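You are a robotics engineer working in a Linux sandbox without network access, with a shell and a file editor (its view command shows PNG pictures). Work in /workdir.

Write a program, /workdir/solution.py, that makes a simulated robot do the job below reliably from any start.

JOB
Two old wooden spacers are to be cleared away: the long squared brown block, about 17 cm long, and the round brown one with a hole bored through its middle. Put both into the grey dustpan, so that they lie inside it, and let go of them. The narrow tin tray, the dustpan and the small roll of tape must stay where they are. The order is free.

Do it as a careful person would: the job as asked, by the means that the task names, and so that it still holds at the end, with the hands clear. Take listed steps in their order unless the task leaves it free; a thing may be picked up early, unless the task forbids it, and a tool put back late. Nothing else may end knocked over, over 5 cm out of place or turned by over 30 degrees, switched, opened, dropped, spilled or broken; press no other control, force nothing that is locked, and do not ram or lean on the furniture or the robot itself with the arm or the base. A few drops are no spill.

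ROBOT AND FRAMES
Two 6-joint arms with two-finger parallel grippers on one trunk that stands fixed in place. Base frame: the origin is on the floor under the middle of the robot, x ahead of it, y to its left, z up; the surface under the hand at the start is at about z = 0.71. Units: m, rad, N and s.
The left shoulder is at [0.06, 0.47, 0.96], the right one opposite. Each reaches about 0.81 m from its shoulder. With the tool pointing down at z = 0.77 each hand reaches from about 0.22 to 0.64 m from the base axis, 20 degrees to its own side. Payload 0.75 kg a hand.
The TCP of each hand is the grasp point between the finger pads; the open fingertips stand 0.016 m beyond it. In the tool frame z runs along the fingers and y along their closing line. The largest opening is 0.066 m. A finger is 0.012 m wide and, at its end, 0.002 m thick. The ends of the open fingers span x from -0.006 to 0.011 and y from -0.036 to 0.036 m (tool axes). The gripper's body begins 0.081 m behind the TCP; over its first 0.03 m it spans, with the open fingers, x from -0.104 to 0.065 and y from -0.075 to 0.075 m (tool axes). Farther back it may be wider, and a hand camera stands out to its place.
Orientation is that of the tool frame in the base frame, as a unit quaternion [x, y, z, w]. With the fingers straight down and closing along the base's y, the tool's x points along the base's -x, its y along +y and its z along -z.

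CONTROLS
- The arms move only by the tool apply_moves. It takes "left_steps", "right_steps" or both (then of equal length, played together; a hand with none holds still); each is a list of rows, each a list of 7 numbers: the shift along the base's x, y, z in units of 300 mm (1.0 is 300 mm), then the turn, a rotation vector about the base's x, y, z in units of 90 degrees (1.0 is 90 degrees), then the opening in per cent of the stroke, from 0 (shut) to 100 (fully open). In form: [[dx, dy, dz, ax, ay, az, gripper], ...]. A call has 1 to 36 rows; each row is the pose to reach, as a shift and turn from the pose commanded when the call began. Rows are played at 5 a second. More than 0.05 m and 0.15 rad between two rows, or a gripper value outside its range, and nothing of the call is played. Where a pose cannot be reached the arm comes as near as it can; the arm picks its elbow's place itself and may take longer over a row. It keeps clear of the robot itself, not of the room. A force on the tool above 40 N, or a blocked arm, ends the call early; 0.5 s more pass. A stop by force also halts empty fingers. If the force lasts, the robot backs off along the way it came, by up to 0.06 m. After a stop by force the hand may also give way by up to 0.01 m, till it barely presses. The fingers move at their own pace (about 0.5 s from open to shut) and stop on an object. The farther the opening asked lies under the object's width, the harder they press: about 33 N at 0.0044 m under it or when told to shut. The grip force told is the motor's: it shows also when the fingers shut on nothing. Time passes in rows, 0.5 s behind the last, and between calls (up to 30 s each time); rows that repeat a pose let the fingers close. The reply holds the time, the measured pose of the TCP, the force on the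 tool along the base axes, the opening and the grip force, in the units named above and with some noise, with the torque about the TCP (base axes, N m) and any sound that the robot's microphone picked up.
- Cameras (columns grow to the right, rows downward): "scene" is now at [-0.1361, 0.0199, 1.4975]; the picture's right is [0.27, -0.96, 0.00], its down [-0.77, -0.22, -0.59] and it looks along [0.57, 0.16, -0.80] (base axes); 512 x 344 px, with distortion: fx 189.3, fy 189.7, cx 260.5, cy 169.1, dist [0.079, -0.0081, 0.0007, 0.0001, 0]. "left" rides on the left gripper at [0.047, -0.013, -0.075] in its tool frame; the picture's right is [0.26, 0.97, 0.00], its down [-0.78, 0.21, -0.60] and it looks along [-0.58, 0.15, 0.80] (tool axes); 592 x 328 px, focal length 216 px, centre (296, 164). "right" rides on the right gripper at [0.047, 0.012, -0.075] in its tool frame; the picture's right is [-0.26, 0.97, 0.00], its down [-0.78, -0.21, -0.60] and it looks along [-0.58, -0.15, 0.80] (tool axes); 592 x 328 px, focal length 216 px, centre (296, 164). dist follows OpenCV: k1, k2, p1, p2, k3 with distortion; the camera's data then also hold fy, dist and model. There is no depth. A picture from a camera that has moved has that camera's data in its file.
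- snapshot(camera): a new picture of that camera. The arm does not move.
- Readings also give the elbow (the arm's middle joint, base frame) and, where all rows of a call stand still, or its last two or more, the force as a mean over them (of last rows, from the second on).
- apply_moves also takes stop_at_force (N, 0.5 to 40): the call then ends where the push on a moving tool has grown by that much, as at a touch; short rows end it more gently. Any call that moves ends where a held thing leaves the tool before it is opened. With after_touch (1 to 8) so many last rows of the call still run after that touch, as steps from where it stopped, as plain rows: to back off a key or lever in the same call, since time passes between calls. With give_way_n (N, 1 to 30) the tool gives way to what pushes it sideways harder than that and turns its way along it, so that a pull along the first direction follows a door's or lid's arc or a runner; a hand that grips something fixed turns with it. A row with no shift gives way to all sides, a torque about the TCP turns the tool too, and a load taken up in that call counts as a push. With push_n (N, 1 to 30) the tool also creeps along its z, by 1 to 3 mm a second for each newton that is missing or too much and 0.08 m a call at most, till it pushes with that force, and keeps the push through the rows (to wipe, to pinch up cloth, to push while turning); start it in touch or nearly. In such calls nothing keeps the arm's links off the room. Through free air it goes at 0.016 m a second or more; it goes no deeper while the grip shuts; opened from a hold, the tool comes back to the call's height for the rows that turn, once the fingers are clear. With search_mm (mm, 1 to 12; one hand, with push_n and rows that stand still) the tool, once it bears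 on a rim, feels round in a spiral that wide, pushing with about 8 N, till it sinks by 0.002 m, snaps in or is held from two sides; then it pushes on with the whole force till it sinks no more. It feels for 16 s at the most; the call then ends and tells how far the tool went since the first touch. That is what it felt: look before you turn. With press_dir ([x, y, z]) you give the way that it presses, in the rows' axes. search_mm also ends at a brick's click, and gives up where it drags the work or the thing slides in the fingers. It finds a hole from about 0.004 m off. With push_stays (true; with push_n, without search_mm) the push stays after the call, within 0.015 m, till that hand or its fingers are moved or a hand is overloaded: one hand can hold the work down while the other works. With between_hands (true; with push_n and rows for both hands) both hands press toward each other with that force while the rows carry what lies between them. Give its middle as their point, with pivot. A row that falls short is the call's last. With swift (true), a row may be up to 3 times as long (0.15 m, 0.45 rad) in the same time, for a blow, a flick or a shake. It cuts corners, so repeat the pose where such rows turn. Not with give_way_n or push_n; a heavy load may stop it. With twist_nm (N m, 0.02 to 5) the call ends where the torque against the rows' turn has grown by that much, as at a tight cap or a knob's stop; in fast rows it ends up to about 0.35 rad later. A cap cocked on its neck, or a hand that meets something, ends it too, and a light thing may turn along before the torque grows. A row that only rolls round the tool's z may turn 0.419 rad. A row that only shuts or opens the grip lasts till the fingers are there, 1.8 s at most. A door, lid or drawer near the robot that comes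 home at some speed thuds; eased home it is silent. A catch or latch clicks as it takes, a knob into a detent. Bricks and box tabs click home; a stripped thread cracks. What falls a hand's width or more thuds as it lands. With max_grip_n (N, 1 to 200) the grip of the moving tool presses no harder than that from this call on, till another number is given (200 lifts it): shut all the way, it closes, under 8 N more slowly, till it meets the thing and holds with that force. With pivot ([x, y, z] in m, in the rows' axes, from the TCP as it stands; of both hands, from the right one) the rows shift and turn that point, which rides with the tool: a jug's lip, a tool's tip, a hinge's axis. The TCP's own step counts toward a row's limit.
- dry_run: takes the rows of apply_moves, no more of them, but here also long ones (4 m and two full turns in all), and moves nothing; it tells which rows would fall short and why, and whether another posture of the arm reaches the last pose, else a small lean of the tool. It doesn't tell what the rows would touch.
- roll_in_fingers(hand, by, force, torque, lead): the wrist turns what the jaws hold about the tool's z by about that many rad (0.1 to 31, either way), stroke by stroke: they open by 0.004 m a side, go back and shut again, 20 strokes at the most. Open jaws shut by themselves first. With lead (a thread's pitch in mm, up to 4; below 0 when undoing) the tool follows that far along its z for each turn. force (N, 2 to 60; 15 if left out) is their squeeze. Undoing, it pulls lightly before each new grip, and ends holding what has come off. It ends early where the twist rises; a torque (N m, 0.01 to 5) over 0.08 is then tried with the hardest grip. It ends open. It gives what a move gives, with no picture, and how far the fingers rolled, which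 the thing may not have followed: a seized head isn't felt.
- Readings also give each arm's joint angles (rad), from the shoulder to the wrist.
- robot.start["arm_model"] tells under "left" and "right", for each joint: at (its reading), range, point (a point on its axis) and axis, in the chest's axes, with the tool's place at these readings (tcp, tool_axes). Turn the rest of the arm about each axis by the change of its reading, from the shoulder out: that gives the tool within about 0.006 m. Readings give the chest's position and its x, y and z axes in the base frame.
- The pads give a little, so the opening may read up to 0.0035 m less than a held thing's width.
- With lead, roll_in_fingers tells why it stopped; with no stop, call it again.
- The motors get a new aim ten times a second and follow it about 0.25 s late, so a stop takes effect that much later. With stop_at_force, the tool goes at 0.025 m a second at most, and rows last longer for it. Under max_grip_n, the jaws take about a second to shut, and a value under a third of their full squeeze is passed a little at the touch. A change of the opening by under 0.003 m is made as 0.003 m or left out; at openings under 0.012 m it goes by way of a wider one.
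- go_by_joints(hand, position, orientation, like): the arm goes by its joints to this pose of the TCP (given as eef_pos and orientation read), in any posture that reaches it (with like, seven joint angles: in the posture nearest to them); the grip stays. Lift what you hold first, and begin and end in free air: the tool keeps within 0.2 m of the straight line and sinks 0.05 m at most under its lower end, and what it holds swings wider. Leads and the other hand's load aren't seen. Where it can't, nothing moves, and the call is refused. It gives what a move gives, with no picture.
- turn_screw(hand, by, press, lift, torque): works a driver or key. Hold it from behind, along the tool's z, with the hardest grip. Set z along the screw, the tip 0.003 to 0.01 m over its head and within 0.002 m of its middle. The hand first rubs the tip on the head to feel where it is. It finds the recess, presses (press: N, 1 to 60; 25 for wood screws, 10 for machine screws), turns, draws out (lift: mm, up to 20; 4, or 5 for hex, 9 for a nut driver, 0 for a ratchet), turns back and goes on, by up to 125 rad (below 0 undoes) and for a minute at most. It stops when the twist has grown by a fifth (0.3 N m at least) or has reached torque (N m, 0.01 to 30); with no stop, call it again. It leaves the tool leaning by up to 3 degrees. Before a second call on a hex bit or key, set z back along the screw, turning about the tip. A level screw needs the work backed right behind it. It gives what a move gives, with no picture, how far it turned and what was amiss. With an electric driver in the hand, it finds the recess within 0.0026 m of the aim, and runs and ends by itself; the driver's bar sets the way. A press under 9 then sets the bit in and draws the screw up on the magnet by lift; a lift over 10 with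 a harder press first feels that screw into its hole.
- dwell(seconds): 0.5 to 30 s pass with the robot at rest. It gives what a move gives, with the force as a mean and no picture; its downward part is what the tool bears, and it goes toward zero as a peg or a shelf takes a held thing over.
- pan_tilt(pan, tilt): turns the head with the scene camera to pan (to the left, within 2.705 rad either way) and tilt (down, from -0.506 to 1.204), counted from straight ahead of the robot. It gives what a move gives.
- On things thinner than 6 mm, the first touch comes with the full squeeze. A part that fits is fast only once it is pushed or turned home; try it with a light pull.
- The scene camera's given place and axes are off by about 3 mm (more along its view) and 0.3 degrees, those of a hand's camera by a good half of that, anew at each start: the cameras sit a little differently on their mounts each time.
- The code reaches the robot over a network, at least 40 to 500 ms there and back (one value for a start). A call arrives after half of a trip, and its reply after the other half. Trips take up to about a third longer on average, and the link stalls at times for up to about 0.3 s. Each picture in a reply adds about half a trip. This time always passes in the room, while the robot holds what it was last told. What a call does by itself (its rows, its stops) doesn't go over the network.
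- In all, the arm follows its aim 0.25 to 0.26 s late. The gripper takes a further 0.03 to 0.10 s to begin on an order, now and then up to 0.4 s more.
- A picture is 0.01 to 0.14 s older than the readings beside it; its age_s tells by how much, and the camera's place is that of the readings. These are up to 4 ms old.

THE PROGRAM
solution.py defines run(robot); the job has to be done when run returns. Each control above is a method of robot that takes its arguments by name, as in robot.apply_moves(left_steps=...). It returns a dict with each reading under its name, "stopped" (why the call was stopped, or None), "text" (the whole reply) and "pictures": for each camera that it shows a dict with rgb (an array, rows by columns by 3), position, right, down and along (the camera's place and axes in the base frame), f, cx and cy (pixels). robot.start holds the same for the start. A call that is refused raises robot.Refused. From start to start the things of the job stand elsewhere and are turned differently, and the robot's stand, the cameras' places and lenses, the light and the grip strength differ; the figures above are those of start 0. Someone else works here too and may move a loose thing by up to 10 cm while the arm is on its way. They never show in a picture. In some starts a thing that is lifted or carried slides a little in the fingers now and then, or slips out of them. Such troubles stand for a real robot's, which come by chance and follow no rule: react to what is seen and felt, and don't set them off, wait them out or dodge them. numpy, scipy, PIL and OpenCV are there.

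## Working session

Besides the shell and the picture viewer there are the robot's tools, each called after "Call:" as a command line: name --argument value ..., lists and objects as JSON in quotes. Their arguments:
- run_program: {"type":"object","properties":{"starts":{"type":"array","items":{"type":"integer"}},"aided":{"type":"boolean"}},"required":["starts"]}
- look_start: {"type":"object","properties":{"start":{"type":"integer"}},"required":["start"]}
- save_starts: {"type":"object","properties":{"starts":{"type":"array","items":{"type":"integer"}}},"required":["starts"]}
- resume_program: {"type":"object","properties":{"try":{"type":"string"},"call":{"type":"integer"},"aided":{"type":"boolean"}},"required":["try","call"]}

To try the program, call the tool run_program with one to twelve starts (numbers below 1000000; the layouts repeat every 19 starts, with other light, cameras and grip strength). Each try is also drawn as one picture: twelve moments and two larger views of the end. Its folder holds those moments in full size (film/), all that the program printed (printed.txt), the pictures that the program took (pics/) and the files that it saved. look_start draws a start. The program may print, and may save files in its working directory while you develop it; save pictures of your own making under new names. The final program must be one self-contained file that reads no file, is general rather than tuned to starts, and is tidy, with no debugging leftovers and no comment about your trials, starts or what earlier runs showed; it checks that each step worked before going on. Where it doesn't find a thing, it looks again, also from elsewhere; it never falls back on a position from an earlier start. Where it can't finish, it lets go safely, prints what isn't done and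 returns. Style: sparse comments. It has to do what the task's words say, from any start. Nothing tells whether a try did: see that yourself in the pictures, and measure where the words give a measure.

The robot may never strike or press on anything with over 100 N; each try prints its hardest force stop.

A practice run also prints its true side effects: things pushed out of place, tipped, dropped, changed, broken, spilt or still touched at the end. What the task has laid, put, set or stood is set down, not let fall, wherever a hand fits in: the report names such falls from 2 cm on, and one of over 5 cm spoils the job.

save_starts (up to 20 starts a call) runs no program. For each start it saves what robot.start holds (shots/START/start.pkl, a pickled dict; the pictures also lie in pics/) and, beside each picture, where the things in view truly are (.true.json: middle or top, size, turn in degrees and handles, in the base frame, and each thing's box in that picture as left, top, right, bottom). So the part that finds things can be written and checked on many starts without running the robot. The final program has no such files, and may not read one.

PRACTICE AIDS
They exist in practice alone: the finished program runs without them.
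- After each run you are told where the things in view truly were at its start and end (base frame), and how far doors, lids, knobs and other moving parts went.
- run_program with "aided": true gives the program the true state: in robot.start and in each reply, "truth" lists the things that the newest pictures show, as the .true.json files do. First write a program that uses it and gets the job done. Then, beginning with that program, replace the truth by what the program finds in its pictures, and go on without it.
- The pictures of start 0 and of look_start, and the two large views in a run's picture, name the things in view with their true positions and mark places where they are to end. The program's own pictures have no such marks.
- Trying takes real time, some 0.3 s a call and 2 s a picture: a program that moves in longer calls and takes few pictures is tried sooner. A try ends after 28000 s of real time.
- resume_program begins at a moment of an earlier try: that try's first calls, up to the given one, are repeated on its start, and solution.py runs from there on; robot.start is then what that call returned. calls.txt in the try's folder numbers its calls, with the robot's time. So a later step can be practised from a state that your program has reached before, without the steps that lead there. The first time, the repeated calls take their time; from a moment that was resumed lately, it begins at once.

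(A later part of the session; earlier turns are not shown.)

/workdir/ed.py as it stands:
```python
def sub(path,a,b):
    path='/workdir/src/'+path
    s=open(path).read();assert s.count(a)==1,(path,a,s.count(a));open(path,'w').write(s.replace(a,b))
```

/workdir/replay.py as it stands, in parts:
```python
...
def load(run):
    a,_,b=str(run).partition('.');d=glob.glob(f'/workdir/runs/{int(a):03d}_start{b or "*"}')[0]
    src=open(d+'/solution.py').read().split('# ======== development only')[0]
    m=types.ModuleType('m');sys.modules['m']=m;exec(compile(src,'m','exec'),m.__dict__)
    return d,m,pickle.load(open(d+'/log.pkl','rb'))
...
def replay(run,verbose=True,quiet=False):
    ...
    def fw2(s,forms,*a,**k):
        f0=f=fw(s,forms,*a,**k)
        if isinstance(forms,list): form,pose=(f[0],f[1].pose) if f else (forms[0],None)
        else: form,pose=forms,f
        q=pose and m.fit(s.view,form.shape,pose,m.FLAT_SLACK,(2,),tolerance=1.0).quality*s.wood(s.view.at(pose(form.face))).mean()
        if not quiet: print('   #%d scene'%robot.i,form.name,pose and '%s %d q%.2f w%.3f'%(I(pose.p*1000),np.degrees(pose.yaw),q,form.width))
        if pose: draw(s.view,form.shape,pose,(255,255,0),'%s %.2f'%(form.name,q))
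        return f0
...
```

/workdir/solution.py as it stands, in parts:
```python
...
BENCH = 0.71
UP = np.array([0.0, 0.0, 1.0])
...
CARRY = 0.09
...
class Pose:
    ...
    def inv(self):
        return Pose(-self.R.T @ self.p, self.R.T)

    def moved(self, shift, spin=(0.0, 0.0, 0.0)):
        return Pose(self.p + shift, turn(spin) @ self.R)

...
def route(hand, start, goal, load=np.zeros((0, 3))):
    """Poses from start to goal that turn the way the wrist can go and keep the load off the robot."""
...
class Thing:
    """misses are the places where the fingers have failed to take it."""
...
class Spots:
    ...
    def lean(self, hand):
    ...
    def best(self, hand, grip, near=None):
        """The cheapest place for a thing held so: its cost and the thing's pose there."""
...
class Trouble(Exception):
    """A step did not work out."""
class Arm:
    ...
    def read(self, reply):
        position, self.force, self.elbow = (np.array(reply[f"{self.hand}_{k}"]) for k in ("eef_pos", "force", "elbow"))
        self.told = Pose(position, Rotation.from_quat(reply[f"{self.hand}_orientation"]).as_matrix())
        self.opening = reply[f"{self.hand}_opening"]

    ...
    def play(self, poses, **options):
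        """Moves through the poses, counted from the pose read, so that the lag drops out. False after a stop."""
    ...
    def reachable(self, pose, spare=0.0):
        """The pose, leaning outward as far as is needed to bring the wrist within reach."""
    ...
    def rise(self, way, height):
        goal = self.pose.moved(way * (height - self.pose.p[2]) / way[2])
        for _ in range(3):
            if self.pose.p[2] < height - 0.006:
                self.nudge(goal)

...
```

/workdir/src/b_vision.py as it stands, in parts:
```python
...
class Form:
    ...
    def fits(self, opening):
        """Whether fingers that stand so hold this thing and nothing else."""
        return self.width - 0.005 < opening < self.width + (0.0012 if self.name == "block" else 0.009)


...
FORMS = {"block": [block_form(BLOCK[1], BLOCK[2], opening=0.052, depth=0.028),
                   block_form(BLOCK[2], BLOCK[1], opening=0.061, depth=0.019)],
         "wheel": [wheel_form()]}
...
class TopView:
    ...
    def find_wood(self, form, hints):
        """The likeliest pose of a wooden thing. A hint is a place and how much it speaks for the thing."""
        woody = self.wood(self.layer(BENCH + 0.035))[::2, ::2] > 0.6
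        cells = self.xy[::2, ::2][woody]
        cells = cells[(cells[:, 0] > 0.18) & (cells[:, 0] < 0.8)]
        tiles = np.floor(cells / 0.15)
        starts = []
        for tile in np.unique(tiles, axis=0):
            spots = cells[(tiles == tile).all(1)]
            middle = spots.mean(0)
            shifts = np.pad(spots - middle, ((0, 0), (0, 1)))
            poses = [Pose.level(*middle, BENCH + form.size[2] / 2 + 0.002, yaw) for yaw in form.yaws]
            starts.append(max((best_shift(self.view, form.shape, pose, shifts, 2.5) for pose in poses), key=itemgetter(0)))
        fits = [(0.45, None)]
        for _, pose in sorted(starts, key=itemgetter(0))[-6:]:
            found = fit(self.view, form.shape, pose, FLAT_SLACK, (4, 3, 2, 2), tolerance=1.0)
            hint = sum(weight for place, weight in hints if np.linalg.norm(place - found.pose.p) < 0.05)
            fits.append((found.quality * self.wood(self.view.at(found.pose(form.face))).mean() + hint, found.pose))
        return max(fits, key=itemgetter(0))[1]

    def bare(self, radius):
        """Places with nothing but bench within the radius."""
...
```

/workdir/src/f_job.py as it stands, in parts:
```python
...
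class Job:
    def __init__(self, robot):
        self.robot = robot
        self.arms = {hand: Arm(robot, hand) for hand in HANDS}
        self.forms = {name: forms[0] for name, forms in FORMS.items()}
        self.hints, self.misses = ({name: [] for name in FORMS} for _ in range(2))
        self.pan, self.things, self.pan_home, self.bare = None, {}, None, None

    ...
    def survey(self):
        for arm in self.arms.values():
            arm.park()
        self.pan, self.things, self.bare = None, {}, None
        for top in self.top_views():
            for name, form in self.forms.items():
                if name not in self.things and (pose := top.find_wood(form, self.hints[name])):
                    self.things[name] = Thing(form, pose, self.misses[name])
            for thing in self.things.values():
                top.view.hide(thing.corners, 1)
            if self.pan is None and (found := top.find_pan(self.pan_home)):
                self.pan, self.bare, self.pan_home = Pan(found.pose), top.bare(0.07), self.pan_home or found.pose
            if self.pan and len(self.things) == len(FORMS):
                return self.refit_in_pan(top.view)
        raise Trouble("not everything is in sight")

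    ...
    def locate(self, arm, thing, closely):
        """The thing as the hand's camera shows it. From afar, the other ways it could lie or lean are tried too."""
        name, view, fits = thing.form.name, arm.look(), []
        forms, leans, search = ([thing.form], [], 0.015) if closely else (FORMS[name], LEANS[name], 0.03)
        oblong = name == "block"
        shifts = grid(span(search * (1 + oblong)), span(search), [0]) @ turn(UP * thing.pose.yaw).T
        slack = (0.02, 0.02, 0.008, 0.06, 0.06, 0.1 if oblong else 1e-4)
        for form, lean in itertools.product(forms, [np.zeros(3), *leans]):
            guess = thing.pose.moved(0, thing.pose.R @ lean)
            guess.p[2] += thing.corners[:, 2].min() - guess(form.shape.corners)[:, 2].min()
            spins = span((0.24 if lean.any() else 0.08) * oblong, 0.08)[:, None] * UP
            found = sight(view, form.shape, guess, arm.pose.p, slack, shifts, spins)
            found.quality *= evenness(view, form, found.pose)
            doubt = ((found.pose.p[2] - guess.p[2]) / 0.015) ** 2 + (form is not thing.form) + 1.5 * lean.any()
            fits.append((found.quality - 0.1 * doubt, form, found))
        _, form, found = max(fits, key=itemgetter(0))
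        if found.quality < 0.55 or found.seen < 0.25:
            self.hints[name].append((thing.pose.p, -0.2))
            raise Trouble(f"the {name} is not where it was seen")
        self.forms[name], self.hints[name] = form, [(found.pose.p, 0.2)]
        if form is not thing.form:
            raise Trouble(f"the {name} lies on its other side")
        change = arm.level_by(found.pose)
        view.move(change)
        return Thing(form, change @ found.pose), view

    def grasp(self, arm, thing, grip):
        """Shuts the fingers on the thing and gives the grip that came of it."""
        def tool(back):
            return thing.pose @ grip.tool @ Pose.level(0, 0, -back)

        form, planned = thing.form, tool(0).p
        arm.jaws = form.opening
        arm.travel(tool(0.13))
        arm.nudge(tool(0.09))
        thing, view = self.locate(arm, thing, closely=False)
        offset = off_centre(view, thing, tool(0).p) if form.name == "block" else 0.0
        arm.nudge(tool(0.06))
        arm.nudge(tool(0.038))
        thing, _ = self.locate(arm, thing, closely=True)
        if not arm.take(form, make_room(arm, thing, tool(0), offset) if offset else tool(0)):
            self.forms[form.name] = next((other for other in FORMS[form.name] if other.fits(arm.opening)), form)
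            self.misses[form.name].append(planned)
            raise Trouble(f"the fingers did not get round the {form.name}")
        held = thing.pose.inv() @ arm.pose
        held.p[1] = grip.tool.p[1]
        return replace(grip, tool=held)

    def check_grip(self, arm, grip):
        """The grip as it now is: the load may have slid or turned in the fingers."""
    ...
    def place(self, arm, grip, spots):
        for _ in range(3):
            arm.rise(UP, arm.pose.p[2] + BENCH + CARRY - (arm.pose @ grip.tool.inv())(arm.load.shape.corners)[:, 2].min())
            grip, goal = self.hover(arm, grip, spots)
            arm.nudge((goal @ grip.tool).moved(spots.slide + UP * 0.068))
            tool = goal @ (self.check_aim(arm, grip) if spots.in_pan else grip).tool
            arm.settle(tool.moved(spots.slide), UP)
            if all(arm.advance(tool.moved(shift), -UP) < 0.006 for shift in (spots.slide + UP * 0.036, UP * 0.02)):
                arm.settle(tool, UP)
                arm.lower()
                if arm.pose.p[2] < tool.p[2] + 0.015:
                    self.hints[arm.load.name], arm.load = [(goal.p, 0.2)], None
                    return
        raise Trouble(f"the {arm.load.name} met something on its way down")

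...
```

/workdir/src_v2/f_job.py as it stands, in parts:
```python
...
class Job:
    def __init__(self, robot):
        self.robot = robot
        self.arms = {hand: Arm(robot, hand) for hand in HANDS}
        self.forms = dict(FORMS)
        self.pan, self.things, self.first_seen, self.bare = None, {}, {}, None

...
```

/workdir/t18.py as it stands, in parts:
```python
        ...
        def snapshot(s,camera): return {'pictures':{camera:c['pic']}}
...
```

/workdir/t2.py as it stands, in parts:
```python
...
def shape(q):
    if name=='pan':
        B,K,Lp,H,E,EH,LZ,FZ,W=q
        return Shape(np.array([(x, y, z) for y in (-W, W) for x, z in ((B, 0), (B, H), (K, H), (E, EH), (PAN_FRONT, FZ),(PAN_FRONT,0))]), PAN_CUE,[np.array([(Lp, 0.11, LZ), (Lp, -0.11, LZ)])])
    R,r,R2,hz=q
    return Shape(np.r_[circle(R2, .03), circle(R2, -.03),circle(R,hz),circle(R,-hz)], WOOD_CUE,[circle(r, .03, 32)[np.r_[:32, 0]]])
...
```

```bash
cd /workdir && cat > tru.py <<'EOF'
import sys,numpy as np,replay
d,m,(start,log)=replay.load(sys.argv[1]);a,b=int(sys.argv[2]),int(sys.argv[3]);last=None
for i,(n,k,r) in enumerate(log,1):
    if a<=i<=b and isinstance(r,dict):
        s=' '.join('%s %s y%s t%s'%(t['name'][-6:],(np.array(t['centre'])*1000).round().astype(int).tolist(),t.get('yaw'),t.get('tilt')) for t in r.get('truth',[]) if any(w in t['name'] for w in sys.argv[4:]))
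        if s!=last: print(i,n,s)
        last=s
EOF
python3 tru.py 21.123 1 110 offcut tray; python3 replay.py 21.123 -v 2>&1 | sed -n 1,110p | cut -c1-150 | grep -v "scene [wp]"
```

```text
1 apply_moves offcut [450, -319, 739] y-90.0 t0 s tray [450, -319, 730] y0.0 t0
17 apply_moves offcut [450, -320, 739] y-90.0 t0 s tray [450, -319, 730] y0.0 t0
18 apply_moves offcut [448, -321, 825] y-90.0 t0 s tray [450, -319, 730] y0.0 t0
20 apply_moves offcut [468, -212, 727] y162.0 t90 s tray [450, -319, 730] y0.0 t0
49 apply_moves offcut [471, -211, 727] y-119.0 t90 s tray [450, -319, 730] y0.0 t0
50 apply_moves offcut [473, -209, 727] y-129.0 t90 s tray [450, -319, 730] y0.0 t0
51 apply_moves offcut [473, -209, 727] y-125.0 t90 s tray [450, -319, 730] y0.0 t0
52 apply_moves offcut [473, -217, 727] y101.0 t90 s tray [450, -319, 730] y0.0 t0
53 apply_moves offcut [472, -231, 727] y129.0 t90 s tray [450, -319, 730] y0.0 t0
54 apply_moves offcut [472, -232, 727] y87.0 t90 s tray [450, -319, 730] y0.0 t0
69 apply_moves offcut [474, -231, 727] y-105.0 t90 s tray [450, -319, 730] y0.0 t0
70 apply_moves offcut [474, -231, 727] y-104.0 t90 s tray [450, -319, 730] y0.0 t0
71 apply_moves offcut [477, -239, 727] y112.0 t90 s tray [450, -319, 730] y0.0 t0
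72 apply_moves offcut [478, -246, 727] y148.0 t90 s tray [451, -327, 730] y2.0 t0
73 apply_moves offcut [478, -246, 727] y-24.0 t90 s tray [451, -327, 730] y2.0 t0
93 apply_moves offcut [478, -246, 727] y97.0 t90 s tray [452, -327, 730] y2.0 t0
94 apply_moves offcut [478, -246, 727] y-175.0 t90 s tray [452, -327, 730] y2.0 t0
95 apply_moves offcut [478, -246, 727] y-73.0 t90 s tray [452, -327, 730] y2.0 t0
96 apply_moves offcut [478, -245, 727] y99.0 t90 s tray [452, -328, 730] y2.0 t0
97 apply_moves offcut [479, -248, 727] y106.0 t90 s tray [454, -346, 730] y2.0 t0
98 apply_moves offcut [480, -251, 728] y102.0 t90 s tray [454, -346, 730] y2.0 t0
99 apply_moves offcut [479, -255, 727] y144.0 t90 s tray [454, -346, 730] y2.0 t0
#1 l park/travel at 250,520,1006 cmd -77,383,-50 got -77,384,-45 F 9,1,5 M -1.0 op 66.0 r 0.316 | 90,-240,-266 y-179 t0 
#2 r park/travel at 249,-521,1008 cmd -15,-402,-79 got -16,-402,-71 F 1,2,7 M 1.3 op 66.0 r 0.316 | 201,202,-269 y-90 t0 
   #4 scene block 449,-320,737 -1 q0.71 w0.035
   PLAN block r c=11.6 tilt -30 off [0.002 0.   ] lean 12 reach 0.514>0.549 bend 1.4>0.3 roll 0.3>2.6 at [ 0.045 -0.074]
#5 r grasp/travel at 512,-324,855 cmd 266,200,-148 got 263,196,-153 F -23,-7,2 M 2.8 op 52.0 r 0.567 | -62,6,-116 y-90 t0 
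#6 r grasp/nudge at 499,-320,829 cmd -16,4,-29 got -13,5,-27 F 5,1,6 M 2.9 op 52.0 r 0.558 | -49,1,-90 y-90 t0 
   #7 sight block q 1.00 seen 0.72 0,6,-3 rot 0,0,-2 rel -50,6,-95
   #7 sight block q 0.88 seen 0.57 1,14,11 rot 0,2,-3 rel -49,14,-88
   #7 sight tray q 0.94 seen 0.49 1,0,0 rot 0,0,0 rel 1,0,0
#8 r grasp/nudge at 480,-317,792 cmd -15,5,-20 got -19,3,-36 F 22,5,-5 M -2.9 op 52.0 r 0.541 | -30,-2,-53 y-90 t0 
#9 r grasp/nudge at 467,-316,775 cmd -10,1,-14 got -12,1,-17 F 23,6,-9 M -4.3 op 52.0 r 0.528 | -17,-3,-36 y-90 t0 
   #10 sight block q 1.00 seen 0.74 1,-3,1 rot 0,0,-1 rel -17,-1,-40
#11 r settle/nudge at 468,-316,776 cmd 1,-3,0 got 0,0,0 F 23,7,-8 M -4.0 op 52.0 r 0.527 | -18,-3,-37 y-90 t0 
#12 r settle/nudge at 468,-319,775 cmd 0,-3,-2 got 1,-2,-1 F 21,5,-6 M -2.8 op 52.0 r 0.527 | -18,0,-36 y-90 t0 
#13 r advance/nudge at 464,-319,767 cmd -7,0,-13 got -5,0,-8 F 16,5,-5 M -2.1 op 52.0 r 0.522 | -14,0,-28 y-90 t0 
#14 r advance/nudge at 459,-319,760 cmd -8,1,-15 got -5,0,-7 F 10,3,0 M 0.5 op 52.0 r 0.517 | -9,0,-21 y-90 t0 
#15 r advance/nudge at 454,-315,752 cmd -7,1,-14 got -5,4,-8 F 5,1,5 M 2.6 op 52.0 r 0.513 | -4,-4,-13 y-90 t0 
#16 r advance/nudge at 452,-317,746 cmd -2,-2,-6 got -2,-2,-6 F 0,0,6 M 3.1 op 51.5 r 0.513 | -2,-2,-7 y-90 t0 
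#17 r take/set_jaws at 451,-317,745 cmd 0,0,0 got -1,0,-1 F 10,4,7 M 4.2 op 34.7 r 0.513 | -1,-3,-6 y-90 t0 
#18 r rise/nudge at 449,-319,831 cmd 5,1,109 got -2,-2,87 F 5,1,-11 M -5.6 op 34.7 r 0.511 | -1,-2,-6 y-90 t0 
   #19 sight block q 1.00 seen 0.21 1,-2,-2 rot 0,-1,0 rel -3,-2,7
#20 r hover/travel at 460,-178,855 cmd 142,314,22 got 11,141,24 F -10,-4,-1 M 0.3 op 0.0 r 0.525 | 8,-34,-128 y162 t90 stopped in row 12 (right hand):
the block has slipped out
#21 r let_go/set_jaws at 460,-178,854 cmd 0,0,0 got 0,0,-1 F 6,3,1 M 0.0 op 52.0 r 0.525 | 8,-34,-128 y162 t90 
#22 r park/travel at 254,-518,1008 cmd -210,-342,145 got -206,-340,154 F 12,-2,3 M -2.4 op 52.0 r 0.321 | 214,306,-281 y162 t90 
   #24 scene block None
   #26 scene block None
   #28 scene block None
#29 l park/travel at 298,223,998 cmd 50,-300,-6 got 48,-297,-8 F -10,11,-6 M 1.4 op 66.0 r 0.418 | 42,57,-258 y-179 t0 
#33 l park/travel at 253,516,1001 cmd -48,297,2 got -45,293,3 F 12,2,3 M -2.1 op 66.0 r 0.313 | 87,-236,-261 y-179 t0 
   #33 scene block None
   #33 scene block None
#34 r park/travel at 296,-223,1000 cmd 46,298,-8 got 42,295,-8 F -8,-11,-5 M 1.5 op 52.0 r 0.418 | 172,11,-273 y162 t90 
#38 r park/travel at 253,-517,999 cmd -46,-297,0 got -43,-295,-1 F 6,0,-2 M -1.6 op 52.0 r 0.312 | 215,305,-272 y162 t90 
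   #38 scene block None
   #38 scene block 456,-212,737 168 q0.56 w0.035
   PLAN block r c=12.3 tilt 30 off [-0.002  0.   ] lean 12 reach 0.408>0.549 bend 0.5>0.3 roll 1.8>-0.5 at [ 0.045 -0.074]
#39 r grasp/travel at 386,-204,860 cmd 137,318,-139 got 133,313,-140 F -7,-12,3 M 2.0 op 52.0 r 0.374 | 82,-8,-133 y162 t90 
#40 r grasp/nudge at 409,-203,826 cmd 24,1,-34 got 23,1,-33 F -10,-9,5 M 2.4 op 52.0 r 0.384 | 59,-9,-99 y162 t90 
   #41 sight block q 1.00 seen 0.62 -50,12,12 rot 0,2,0 rel -3,3,-77
   #41 sight block q 1.00 seen 0.68 4,-2,-10 rot 1,1,0 rel 50,-12,-106
   #41 sight block q 0.95 seen 0.75 -15,-2,-2 rot 0,-2,0 rel 32,-11,-75
   #41 sight tray q 0.43 seen 0.40 -6,-21,0 rot 0,0,7 rel -6,-21,0
#42 r grasp/nudge at 383,-190,815 cmd -31,9,-15 got -26,14,-11 F 2,0,5 M 1.7 op 52.0 r 0.378 | 85,-22,-88 y162 t90 
#43 r grasp/nudge at 385,-197,791 cmd 5,-7,-23 got 2,-8,-24 F -2,-1,6 M 2.2 op 52.0 r 0.378 | 83,-15,-64 y162 t90 
   #44 sight block q 0.91 seen 0.64 -9,0,-7 rot 1,0,0 rel 15,-3,-49
#45 r settle/nudge at 381,-197,787 cmd -6,1,-2 got -4,1,-4 F 3,4,4 M 1.5 op 52.0 r 0.372 | 87,-15,-60 y162 t90 
#46 r advance/nudge at 381,-200,778 cmd 3,-1,-9 got 0,-3,-10 F -7,-7,7 M 2.5 op 52.0 r 0.372 | 87,-12,-50 y162 t90 
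#47 r advance/nudge at 388,-199,770 cmd 8,1,-7 got 8,0,-7 F -9,-8,7 M 2.4 op 52.0 r 0.378 | 80,-13,-43 y162 t90 
#48 r advance/nudge at 393,-199,761 cmd 5,0,-9 got 5,0,-9 F -7,-7,8 M 2.6 op 52.0 r 0.378 | 75,-13,-34 y162 t90 
#49 r advance/nudge at 399,-197,760 cmd 5,-2,-8 got 6,2,-1 F -14,-9,19 M 6.7 op 52.9 r 0.383 | 72,-14,-33 y-119 t90 
#50 r take/set_jaws at 402,-197,760 cmd 0,0,0 got 3,-1,0 F -10,-9,18 M 6.5 op 41.6 r 0.384 | 71,-12,-33 y-129 t90 
#51 r advance/nudge at 402,-197,760 cmd -3,-3,-8 got 1,0,0 F -5,3,25 M 9.6 op 41.6 r 0.384 | 71,-12,-33 y-125 t90 
#52 r take/set_jaws at 403,-191,762 cmd 0,0,0 got 1,6,2 F -3,3,19 M 7.3 op 0.0 r 0.384 | 70,-26,-35 y101 t90 
#53 r let_go/set_jaws at 403,-191,761 cmd 0,0,0 got 0,1,-1 F 0,4,17 M 6.6 op 50.8 r 0.385 | 69,-40,-34 y129 t90 
#54 r rise/nudge at 372,-194,804 cmd -26,9,69 got -31,-4,43 F 9,9,-10 M -4.0 op 52.0 r 0.368 | 100,-38,-77 y87 t90 
#55 r rise/nudge at 370,-191,806 cmd 1,8,7 got -2,4,3 F 0,-2,-10 M -3.6 op 52.0 r 0.368 | 102,-41,-80 y87 t90 
#56 r rise/nudge at 371,-190,860 cmd 0,0,53 got 1,1,53 F 1,-1,-10 M -3.8 op 52.0 r 0.377 | 101,-43,-133 y87 t90 
the fingers did not get round the block
#57 r park/travel at 253,-512,1012 cmd -121,-330,140 got -118,-323,152 F 0,0,-9 M -1.8 op 52.0 r 0.322 | 219,280,-285 y87 t90 
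   #59 scene block 468,-232,737 4 q0.48 w0.035
   PLAN block r c=13.1 tilt 30 off [-0.012  0.   ] lean 8 reach 0.377>0.550 bend 0.3>0.4 roll 1.7>-0.3 at [ 0.045 -0.074]
#60 r grasp/travel at 390,-245,863 cmd 139,274,-152 got 137,267,-149 F -9,-9,4 M 2.2 op 52.0 r 0.326 | 82,13,-136 y87 t90 
#61 r grasp/nudge at 411,-234,825 cmd 22,8,-38 got 21,10,-38 F -10,-6,4 M 1.9 op 52.0 r 0.341 | 61,2,-98 y87 t90 
   #62 sight block q 0.98 seen 0.53 -55,-1,12 rot 0,3,-7 rel 2,1,-77
   #62 sight block q 1.00 seen 0.70 1,-4,-9 rot 1,1,-7 rel 58,-2,-105
   #62 sight tray q 0.30 seen 0.49 1,2,0 rot 0,0,-2 rel 1,2,0
#63 r grasp/nudge at 380,-227,816 cmd -36,3,-14 got -30,7,-9 F 3,1,5 M 1.6 op 52.0 r 0.333 | 91,-5,-89 y87 t90 
#64 r grasp/nudge at 380,-236,790 cmd 5,-5,-23 got 0,-9,-26 F -9,-8,5 M 1.9 op 52.0 r 0.333 | 92,4,-63 y87 t90 
   #65 sight block q 0.86 seen 0.68 -11,0,-4 rot 0,2,0 rel 25,3,-45
#66 r settle/nudge at 379,-231,788 cmd -4,4,-2 got -2,5,-1 F -5,-2,4 M 1.3 op 52.0 r 0.333 | 93,-1,-61 y87 t90 
#67 r advance/nudge at 381,-234,776 cmd 4,-2,-11 got 2,-3,-12 F -8,-7,7 M 2.3 op 52.0 r 0.336 | 91,2,-49 y87 t90 
#68 r advance/nudge at 388,-233,766 cmd 8,1,-10 got 8,1,-10 F -9,-7,8 M 2.6 op 52.0 r 0.341 | 83,1,-39 y87 t90 
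#69 r advance/nudge at 396,-231,761 cmd 6,0,-10 got 7,2,-5 F -12,-7,16 M 5.1 op 52.4 r 0.346 | 78,0,-34 y-105 t90 
#70 r advance/nudge at 397,-231,761 cmd -1,-2,-5 got 1,1,0 F -15,-7,21 M 7.0 op 52.7 r 0.347 | 77,0,-34 y-104 t90 
#71 r take/set_jaws at 400,-225,763 cmd 0,0,0 got 3,5,2 F -6,-1,15 M 5.0 op 0.0 r 0.349 | 77,-14,-36 y112 t90 
#72 r let_go/set_jaws at 400,-225,762 cmd 0,0,0 got 0,1,-1 F -5,-2,17 M 5.8 op 51.3 r 0.350 | 78,-21,-35 y148 t90 
#73 r rise/nudge at 372,-230,809 cmd -25,4,68 got -28,-5,47 F 10,7,-10 M -3.6 op 51.7 r 0.328 | 106,-16,-82 y-24 t90 
#74 r rise/nudge at 368,-233,857 cmd 0,0,51 got -3,-3,48 F 1,0,-11 M -3.7 op 51.7 r 0.335 | 110,-13,-130 y-24 t90 
the fingers did not get round the block
#75 r park/travel at 254,-513,1010 cmd -118,-287,143 got -114,-281,153 F 3,0,-9 M -2.7 op 51.7 r 0.319 | 224,267,-283 y-24 t90 
   #77 scene block 468,-246,737 13 q0.67 w0.035
   PLAN block r c=14.8 tilt 20 off [-0.021  0.   ] lean 16 reach 0.381>0.545 bend 0.3>0.4 roll 0.7>-0.4 at [ 0.045 -0.074]
#78 r grasp/travel at 400,-266,875 cmd 150,253,-138 got 147,248,-135 F -11,-8,3 M 2.4 op 51.7 r 0.348 | 77,20,-148 y-24 t90 
#79 r grasp/nudge at 417,-256,833 cmd 17,8,-41 got 16,10,-41 F -10,-6,4 M 2.1 op 51.7 r 0.357 | 61,10,-106 y-24 t90 
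   #80 sight block q 0.86 seen 0.72 -43,-9,16 rot 0,0,-6 rel 9,1,-80
   #80 sight block q 1.00 seen 0.76 10,-3,-6 rot 1,0,-6 rel 62,7,-110
#81 r let_go/set_jaws at 417,-256,833 cmd 0,0,0 got 1,0,0 F -8,-5,4 M 2.1 op 51.7 r 0.357 | 61,10,-106 y-24 t90 
#82 r rise/nudge at 418,-257,858 cmd 2,2,40 got 1,-1,25 F 0,-1,-10 M -3.6 op 51.7 r 0.362 | 60,11,-131 y-24 t90 
the block lies on its other side
#83 r park/travel at 255,-513,1011 cmd -168,-263,142 got -163,-257,153 F 3,1,-9 M -2.5 op 51.7 r 0.320 | 223,267,-284 y-24 t90 
   #85 scene block 477,-249,729 10 q0.87 w0.050
   PLAN block r c=14.1 tilt 20 off [-0.023  0.   ] lean 12 reach 0.387>0.553 bend 0.3>0.5 roll 0.8>-0.2 at [ 0.045 -0.069]
#86 r grasp/travel at 408,-266,869 cmd 156,253,-146 got 153,247,-142 F -10,-8,3 M 2.1 op 60.7 r 0.352 | 70,20,-142 y-24 t90 
#87 r grasp/nudge at 423,-256,827 cmd 16,8,-41 got 15,10,-42 F -11,-7,4 M 2.2 op 60.7 r 0.361 | 55,11,-100 y-24 t90 
   #88 sight block q 1.00 seen 0.70 -52,-5,17 rot 0,1,-3 rel 2,3,-73
   #88 sight block q 1.00 seen 0.75 3,0,-6 rot 1,1,-4 rel 57,8,-104
   #88 sight tray q 0.21 seen 0.68 1,3,0 rot 0,0,-8 rel 1,3,0
#89 r grasp/nudge at 438,-255,793 cmd 15,2,-34 got 15,2,-34 F -11,-6,5 M 2.2 op 60.7 r 0.374 | 40,9,-66 y-24 t90 
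#90 r grasp/nudge at 445,-254,773 cmd 7,1,-21 got 7,1,-20 F -10,-5,7 M 2.6 op 60.7 r 0.380 | 33,8,-46 y-24 t90 
```

View /workdir/pics/a.png

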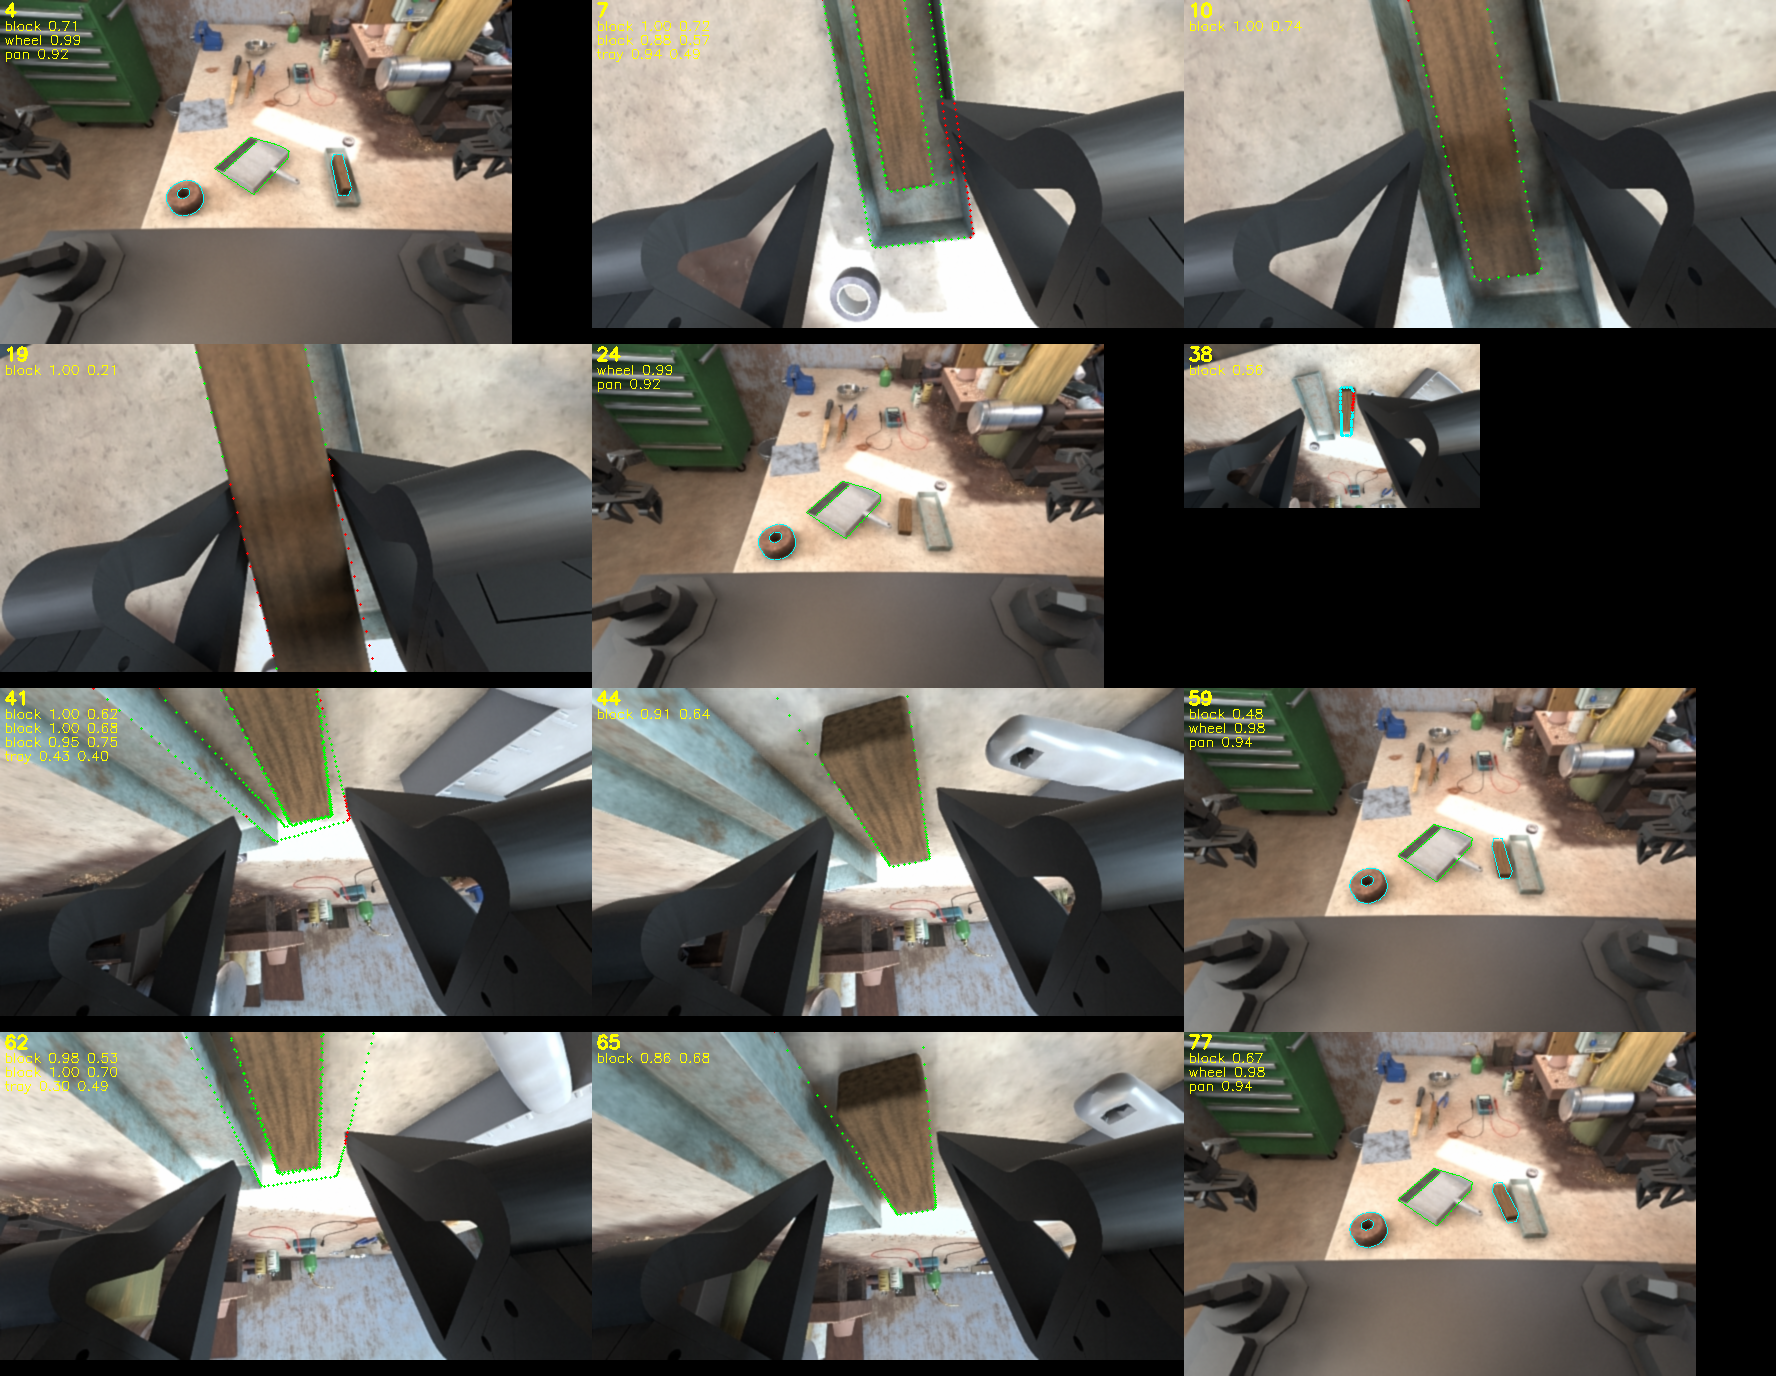

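```bash
cd /workdir && python3 - <<'EOF'
from ed import sub
sub('f_job.py','''        self.forms = {name: forms[0] for name, forms in FORMS.items()}
''','''        self.forms = dict(FORMS)
''')
sub('f_job.py','''            for name, form in self.forms.items():
                if name not in self.things and (pose := top.find_wood(form, self.hints[name])):
                    self.things[name] = Thing(form, pose, self.misses[name])
''','''            for name in FORMS.keys() - self.things.keys():
                score, pose, form = max((top.find_wood(form, self.hints[name]) + (form,) for form in self.forms[name]),
                                        key=lambda found: found[0] + 0.1 * (found[2] is self.forms[name][0]))
                if score > 0.45:
                    self.things[name] = Thing(form, pose, self.misses[name])
''')
sub('b_vision.py','''        fits = [(0.45, None)]
''','''        fits = [(0.0, None)]
''')
sub('b_vision.py','''        return max(fits, key=itemgetter(0))[1]

    def bare''','''        return max(fits, key=itemgetter(0))

    def bare''')
sub('b_vision.py','"""The likeliest pose of a wooden thing. A hint','"""The score and pose of the likeliest match. A hint')
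sub('f_job.py','''            doubt = ((found.pose.p[2] - guess.p[2]) / 0.015) ** 2 + (form is not thing.form) + 1.5 * lean.any()
''','''            doubt = (((found.pose.p - guess.p) / (0.03, 0.03, 0.015)) ** 2).sum() + (form is not thing.form) + 1.5 * lean.any()
''')
sub('f_job.py','''        self.forms[name], self.hints[name] = form, [(found.pose.p, 0.2)]
''','''        self.forms[name], self.hints[name] = [form], [(found.pose.p, 0.2)]
''')
sub('f_job.py','''            self.forms[form.name] = next((other for other in FORMS[form.name] if other.fits(arm.opening)), form)
''','''            self.forms[form.name] = [other for other in FORMS[form.name] if other.fits(arm.opening)] or FORMS[form.name]
''')
sub('f_job.py','''        held = thing.pose.inv() @ arm.pose
''','''        self.forms[form.name], self.hints[form.name] = FORMS[form.name], []
        held = thing.pose.inv() @ arm.pose
''')
sub('f_job.py','''                    self.hints[arm.load.name], arm.load = [(goal.p, 0.2)], None
''','''                    self.forms[arm.load.name], self.hints[arm.load.name], arm.load = [arm.load], [(goal.p, 0.2)], None
''')
s=open('replay.py').read()
s=s.replace("        else: form,pose=forms,f\n","        else: form,pose=forms,f[1] if isinstance(f,tuple) else f\n")
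open('replay.py','w').write(s)
EOF
cp mess.py mess_old.py; cat > mess.py <<'EOF'


# ---- disturbance for testing: opens the jaws somewhere along the carry
_Job = Job
class Job(_Job):
    def hover(s, arm, grip, spots):
        if not hasattr(s, 'todo'):
            s.todo, s.rng = list(MESS), np.random.default_rng(int(abs(s.robot.start['left_eef_pos'][0]) * 1e4) + SEED)
        if arm.load.name not in s.todo or not spots.in_pan:
            return _Job.hover(s, arm, grip, spots)
        s.todo.remove(arm.load.name)
        grip = s.check_grip(arm, grip); bulk = grip.tool.inv()(arm.load.shape.corners)
        _, goal = spots.best(arm.hand, grip)
        arm.rise(UP, arm.pose.p[2] + BENCH + CARRY - arm.pose(bulk)[:, 2].min())
        poses = [arm.reachable(p, 0.016) for p in route(arm.hand, arm.told, (goal @ grip.tool).moved(spots.slide + UP * CARRY), bulk)]
        u = s.rng.uniform(*RANGE); poses = poses[:max(3, int(u * len(poses)) + 2)]
        name, arm.load = arm.load.name, None
        arm.play(poses[:-3]) if len(poses) > 3 else 0
        arm.jaws = 0.066; arm.play(poses[-3:] + [poses[-1]] * 5); arm.jaws = 0
        r = s.robot.snapshot(camera='scene')
        for t in r['truth']:
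            if ('offcut' if name == 'block' else 'wheel') in t['name']:
                print('MESS u%.2f' % u, name, np.round(t['centre'], 3).tolist(), t.get('yaw'), 'tilt', t.get('tilt'), 'pan', np.round(1000 * s.pan.pose.inv()(t['centre']))[:2].tolist())
        raise Trouble('dropped')
EOF
cat > mess.sh <<'EOF'
sh build.sh; cat mess.py >> solution.py; printf "MESS = $1\nRANGE = $2\nSEED = ${3:-0}\nMAX_MOVES = ${4:-12}\n" >> solution.py
EOF
sh mess.sh "['block','wheel']" "(0.15,0.95)" 0 12; python3 -c "import solution"
```

```text
(no output)
```

Call:
run_program --starts '[0,1,2,3,4,5,6,7,8,9,10,11]' --aided true

```text
start 0: the program ran to its end; ended at 362 s after 162 calls; force stops 0; side effects: none; picture: runs/022_start0/film.png
truly, at the start (base frame, m): wood offcut middle [0.45, -0.302, 0.739], turned -90.0 degrees; dustpan middle [0.585, -0.063, 0.742], turned -170.0 degrees; bored wood wheel middle [0.295, 0.241, 0.74], turned 74.0 degrees; tin spares tray middle [0.45, -0.302, 0.73], turned 0.0 degrees
truly, at the end (base frame, m): wood offcut middle [0.549, -0.13, 0.733], turned 11.0 degrees; dustpan middle [0.587, -0.057, 0.742], turned -169.0 degrees; bored wood wheel middle [0.52, -0.034, 0.744], turned 176.0 degrees; tin spares tray middle [0.447, -0.313, 0.73], turned -4.0 degrees
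the block has slipped out
MESS u0.82 block [0.52, -0.232, 0.727] -84.0 tilt 90 pan [92.0, 155.0]
dropped
MESS u0.73 wheel [0.414, 0.017, 0.751] 175.0 tilt 11 pan [155.0, -104.0]
dropped
Both lie in the dustpan.
calls 162 cpu 22 t [360.9]

start 1: the program ran to its end; ended at 288 s after 150 calls; force stops 0; side effects: none; picture: runs/022_start1/film.png
truly, at the start (base frame, m): wood offcut middle [0.45, -0.418, 0.739], turned -90.0 degrees; dustpan middle [0.515, -0.127, 0.742], turned -174.0 degrees; bored wood wheel middle [0.331, 0.104, 0.74], turned 78.0 degrees; tin spares tray middle [0.45, -0.418, 0.73], turned 0.0 degrees; insulating tape roll middle [0.65, -0.498, 0.718], turned -90.0 degrees
truly, at the end (base frame, m): wood offcut middle [0.473, -0.205, 0.74], turned -83.0 degrees; dustpan middle [0.515, -0.127, 0.742], turned -174.0 degrees; bored wood wheel middle [0.469, -0.1, 0.744], turned 135.0 degrees; tin spares tray middle [0.45, -0.418, 0.73], turned 0.0 degrees
MESS u0.52 block [0.455, -0.346, 0.735] -91.0 tilt 0 pan [80.0, 210.0]
dropped
the wheel has slipped out
MESS u0.47 wheel [0.353, 0.089, 0.74] 118.0 tilt 0 pan [135.0, -233.0]
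dropped
the wheel has slipped out
Both lie in the dustpan.
calls 150 cpu 17 t [287.9]

start 2: the program ran to its end; ended at 371 s after 176 calls; force stops 0; side effects: none; picture: runs/022_start2/film.png
truly, at the start (base frame, m): wood offcut middle [0.45, -0.362, 0.739], turned -90.0 degrees; dustpan middle [0.519, -0.059, 0.742], turned 151.0 degrees; bored wood wheel middle [0.304, 0.239, 0.74], turned -157.0 degrees; tin spares tray middle [0.45, -0.362, 0.73], turned 0.0 degrees
truly, at the end (base frame, m): wood offcut middle [0.447, -0.093, 0.74], turned -117.0 degrees; dustpan middle [0.519, -0.059, 0.742], turned 151.0 degrees; bored wood wheel middle [0.484, 0.005, 0.744], turned 54.0 degrees; tin spares tray middle [0.45, -0.362, 0.73], turned 0.0 degrees
MESS u0.75 block [0.406, -0.226, 0.735] 56.0 tilt 180 pan [18.0, 207.0]
dropped
the block is not where it was seen
the block has slipped out
the block has slipped out
the block has slipped out
the wheel has slipped out
Both lie in the dustpan.
calls 176 cpu 30 t [370.6]

start 3: the program ran to its end; ended at 285 s after 144 calls; force stops 4, the hardest at 40 N; side effects: none; picture: runs/022_start3/film.png
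truly, at the start (base frame, m): wood offcut middle [0.45, -0.392, 0.739], turned -90.0 degrees; dustpan middle [0.479, -0.103, 0.742], turned 90.0 degrees; bored wood wheel middle [0.365, 0.296, 0.74], turned 15.0 degrees; tin spares tray middle [0.45, -0.392, 0.73], turned 0.0 degrees; insulating tape roll middle [0.65, -0.472, 0.718], turned -90.0 degrees
truly, at the end (base frame, m): wood offcut middle [0.425, -0.061, 0.733], turned -89.0 degrees; dustpan middle [0.48, -0.106, 0.742], turned 91.0 degrees; bored wood wheel middle [0.527, -0.068, 0.744], turned 38.0 degrees; tin spares tray middle [0.45, -0.392, 0.73], turned 0.0 degrees
MESS u0.31 block [0.422, -0.292, 0.727] 102.0 tilt 90 pan [-182.0, 57.0]
dropped
MESS u0.52 wheel [0.338, 0.001, 0.757] 23.0 tilt 18 pan [113.0, 140.0]
dropped
Both lie in the dustpan.
calls 144 cpu 16 t [284.6]

start 4: the program ran to its end; ended at 195 s after 110 calls; force stops 0; side effects: none; picture: runs/022_start4/film.png
truly, at the start (base frame, m): wood offcut middle [0.45, -0.257, 0.739], turned -90.0 degrees; dustpan middle [0.418, 0.004, 0.742], turned -73.0 degrees; bored wood wheel middle [0.359, 0.373, 0.74], turned 133.0 degrees; tin spares tray middle [0.45, -0.257, 0.73], turned 0.0 degrees
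truly, at the end (base frame, m): wood offcut middle [0.354, -0.054, 0.74], turned 15.0 degrees; dustpan middle [0.417, 0.009, 0.742], turned -75.0 degrees; bored wood wheel middle [0.458, -0.03, 0.744], turned -179.0 degrees; tin spares tray middle [0.45, -0.258, 0.73], turned 0.0 degrees
MESS u0.68 block [0.38, -0.129, 0.742] -23.0 tilt 2 pan [114.0, -73.0]
dropped
MESS u0.18 wheel [0.381, 0.404, 0.74] 121.0 tilt 0 pan [-394.0, 69.0]
dropped
Both lie in the dustpan.
calls 110 cpu 12 t [194.7]

start 5: the program ran to its end; ended at 408 s after 239 calls; force stops 0; side effects: none; picture: runs/022_start5/film.png
truly, at the start (base frame, m): wood offcut middle [0.45, -0.281, 0.739], turned -90.0 degrees; dustpan middle [0.375, 0.035, 0.742], turned 11.0 degrees; bored wood wheel middle [0.295, 0.357, 0.74], turned -124.0 degrees; tin spares tray middle [0.45, -0.281, 0.73], turned 0.0 degrees
truly, at the end (base frame, m): wood offcut middle [0.407, 0.105, 0.733], turned -168.0 degrees; dustpan middle [0.374, 0.034, 0.742], turned 12.0 degrees; bored wood wheel middle [0.304, 0.178, 0.77], turned -100.0 degrees; tin spares tray middle [0.45, -0.281, 0.73], turned 0.0 degrees
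the block lies on its other side
MESS u0.52 block [0.466, -0.165, 0.727] -10.0 tilt 90 pan [53.0, -213.0]
dropped
MESS u0.47 wheel [0.304, 0.178, 0.77] -100.0 tilt 38 pan [-34.0, 157.0]
dropped
the wheel is not where it was seen
not everything is in sight
not everything is in sight
not everything is in sight
the wheel is not where it was seen
not everything is in sight
not everything is in sight
not everything is in sight
Not done: not seen in the dustpan: wheel.
calls 239 cpu 32 t [408.3]

start 6: the program ran to its end; ended at 379 s after 237 calls; force stops 0; side effects: none; picture: runs/022_start6/film.png
truly, at the start (base frame, m): wood offcut middle [0.5, -0.273, 0.739], turned -90.0 degrees; dustpan middle [0.561, 0.08, 0.742], turned 174.0 degrees; bored wood wheel middle [0.581, 0.349, 0.74], turned -137.0 degrees; tin spares tray middle [0.5, -0.273, 0.73], turned 0.0 degrees
truly, at the end (base frame, m): wood offcut middle [0.5, 0.005, 0.74], turned -98.0 degrees; dustpan middle [0.56, 0.079, 0.742], turned 173.0 degrees; bored wood wheel middle [0.61, 0.227, 0.771], turned -160.0 degrees; tin spares tray middle [0.501, -0.269, 0.73], turned -1.0 degrees
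MESS u0.24 block [0.496, -0.258, 0.739] -90.0 tilt 0 pan [18.0, 346.0]
dropped
the wheel is not where it was seen
MESS u0.49 wheel [0.61, 0.227, 0.771] -160.0 tilt 41 pan [-41.0, -148.0]
dropped
not everything is in sight
not everything is in sight
not everything is in sight
not everything is in sight
not everything is in sight
not everything is in sight
not everything is in sight
not everything is in sight
not everything is in sight
Not done: not seen in the dustpan: wheel.
calls 237 cpu 32 t [379.1]

start 7: the program ran to its end; ended at 434 s after 166 calls; force stops 0; side effects: none; picture: runs/022_start7/film.png
truly, at the start (base frame, m): wood offcut middle [0.45, -0.366, 0.739], turned -90.0 degrees; dustpan middle [0.506, -0.008, 0.742], turned 4.0 degrees; bored wood wheel middle [0.334, 0.313, 0.74], turned 35.0 degrees; tin spares tray middle [0.45, -0.366, 0.73], turned 0.0 degrees
truly, at the end (base frame, m): wood offcut middle [0.485, -0.352, 0.767], turned -95.0 degrees; dustpan middle [0.506, -0.008, 0.742], turned 4.0 degrees; bored wood wheel middle [0.334, 0.313, 0.74], turned 35.0 degrees; tin spares tray middle [0.455, -0.367, 0.73], turned 0.0 degrees
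MESS u0.44 block [0.48, -0.352, 0.767] -96.0 tilt 90 pan [-54.0, -340.0]
dropped
the fingers did not get round the block
the block is not where it was seen
the block is not where it was seen
the block is not where it was seen
the block is not where it was seen
the block is not where it was seen
the block is not where it was seen
the block is not where it was seen
the block is not where it was seen
the block is not where it was seen
the block is not where it was seen
Not done: not seen in the dustpan: block, wheel.
calls 166 cpu 55 t [432.9]

start 8: the program ran to its end; ended at 165 s after 82 calls; force stops 0; side effects: none; picture: runs/022_start8/film.png
truly, at the start (base frame, m): wood offcut middle [0.396, -0.37, 0.739], turned -90.0 degrees; dustpan middle [0.466, -0.022, 0.742], turned 71.0 degrees; bored wood wheel middle [0.408, 0.312, 0.74], turned 177.0 degrees; tin spares tray middle [0.396, -0.37, 0.73], turned 0.0 degrees
truly, at the end (base frame, m): wood offcut middle [0.407, 0.05, 0.74], turned 161.0 degrees; dustpan middle [0.466, -0.022, 0.742], turned 71.0 degrees; bored wood wheel middle [0.517, 0.036, 0.746], turned -108.0 degrees; tin spares tray middle [0.396, -0.37, 0.73], turned 0.0 degrees
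MESS u0.65 block [0.394, -0.069, 0.789] -164.0 tilt 14 pan [-69.0, 52.0]
dropped
MESS u0.88 wheel [0.517, 0.036, 0.746] -108.0 tilt 2 pan [70.0, -29.0]
dropped
Both lie in the dustpan.
calls 82 cpu 14 t [165.1]

start 9: the program ran to its end; ended at 257 s after 117 calls; force stops 0; side effects: none; picture: runs/022_start9/film.png
truly, at the start (base frame, m): wood offcut middle [0.45, -0.319, 0.739], turned -90.0 degrees; dustpan middle [0.492, -0.011, 0.742], turned 52.0 degrees; bored wood wheel middle [0.34, 0.28, 0.74], turned -179.0 degrees; tin spares tray middle [0.45, -0.319, 0.73], turned 0.0 degrees
truly, at the end (base frame, m): wood offcut middle [0.574, -0.013, 0.733], turned 52.0 degrees; dustpan middle [0.49, -0.012, 0.742], turned 51.0 degrees; bored wood wheel middle [0.493, 0.046, 0.744], turned 180.0 degrees; tin spares tray middle [0.45, -0.315, 0.73], turned 1.0 degrees
MESS u0.46 block [0.43, -0.19, 0.763] 140.0 tilt 90 pan [-172.0, -60.0]
dropped
MESS u0.45 wheel [0.368, 0.165, 0.74] -153.0 tilt 0 pan [68.0, 207.0]
dropped
Both lie in the dustpan.
calls 117 cpu 13 t [256.0]

start 10: the program ran to its end; ended at 218 s after 112 calls; force stops 0; side effects: none; picture: runs/022_start10/film.png
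truly, at the start (base frame, m): wood offcut middle [0.366, -0.32, 0.739], turned -90.0 degrees; dustpan middle [0.451, -0.049, 0.742], turned 95.0 degrees; bored wood wheel middle [0.369, 0.392, 0.74], turned 124.0 degrees; tin spares tray middle [0.366, -0.32, 0.73], turned 0.0 degrees
truly, at the end (base frame, m): wood offcut middle [0.382, -0.006, 0.74], turned -2.0 degrees; dustpan middle [0.452, -0.051, 0.742], turned 96.0 degrees; bored wood wheel middle [0.476, 0.006, 0.744], turned -151.0 degrees; tin spares tray middle [0.366, -0.321, 0.73], turned 0.0 degrees
MESS u0.41 block [0.363, -0.217, 0.735] -121.0 tilt 0 pan [-157.0, 108.0]
dropped
MESS u0.68 wheel [0.466, 0.125, 0.744] -160.0 tilt 4 pan [175.0, -27.0]
dropped
Both lie in the dustpan.
calls 112 cpu 13 t [217.2]

start 11: the program ran to its end; ended at 443 s after 261 calls; force stops 0; side effects: none; picture: runs/022_start11/film.png
truly, at the start (base frame, m): wood offcut middle [0.45, -0.474, 0.739], turned -90.0 degrees; dustpan middle [0.558, -0.214, 0.742], turned 77.0 degrees; bored wood wheel middle [0.411, 0.161, 0.74], turned -69.0 degrees; tin spares tray middle [0.45, -0.474, 0.73], turned 0.0 degrees
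truly, at the end (base frame, m): wood offcut middle [0.469, -0.144, 0.74], turned -11.0 degrees; dustpan middle [0.558, -0.216, 0.742], turned 79.0 degrees; bored wood wheel middle [0.618, -0.106, 0.776], turned -103.0 degrees; tin spares tray middle [0.451, -0.476, 0.73], turned 0.0 degrees
truly, parts that move: big pulley turns from 0 (shut) to 360 (open) degrees: 0 at the start, 0 to 0 on the way, 0 at the end
the block has slipped out
the block has slipped out
MESS u0.28 block [0.483, -0.46, 0.739] -90.0 tilt 0 pan [-258.0, 25.0]
dropped
the wheel is not where it was seen
MESS u0.79 wheel [0.618, -0.104, 0.776] -103.0 tilt 90 pan [121.0, -34.0]
dropped
not everything is in sight
not everything is in sight
the block is not where it was seen
not everything is in sight
not everything is in sight
not everything is in sight
Not done: not seen in the dustpan: block, wheel.
calls 261 cpu 51 t [443.0]
```

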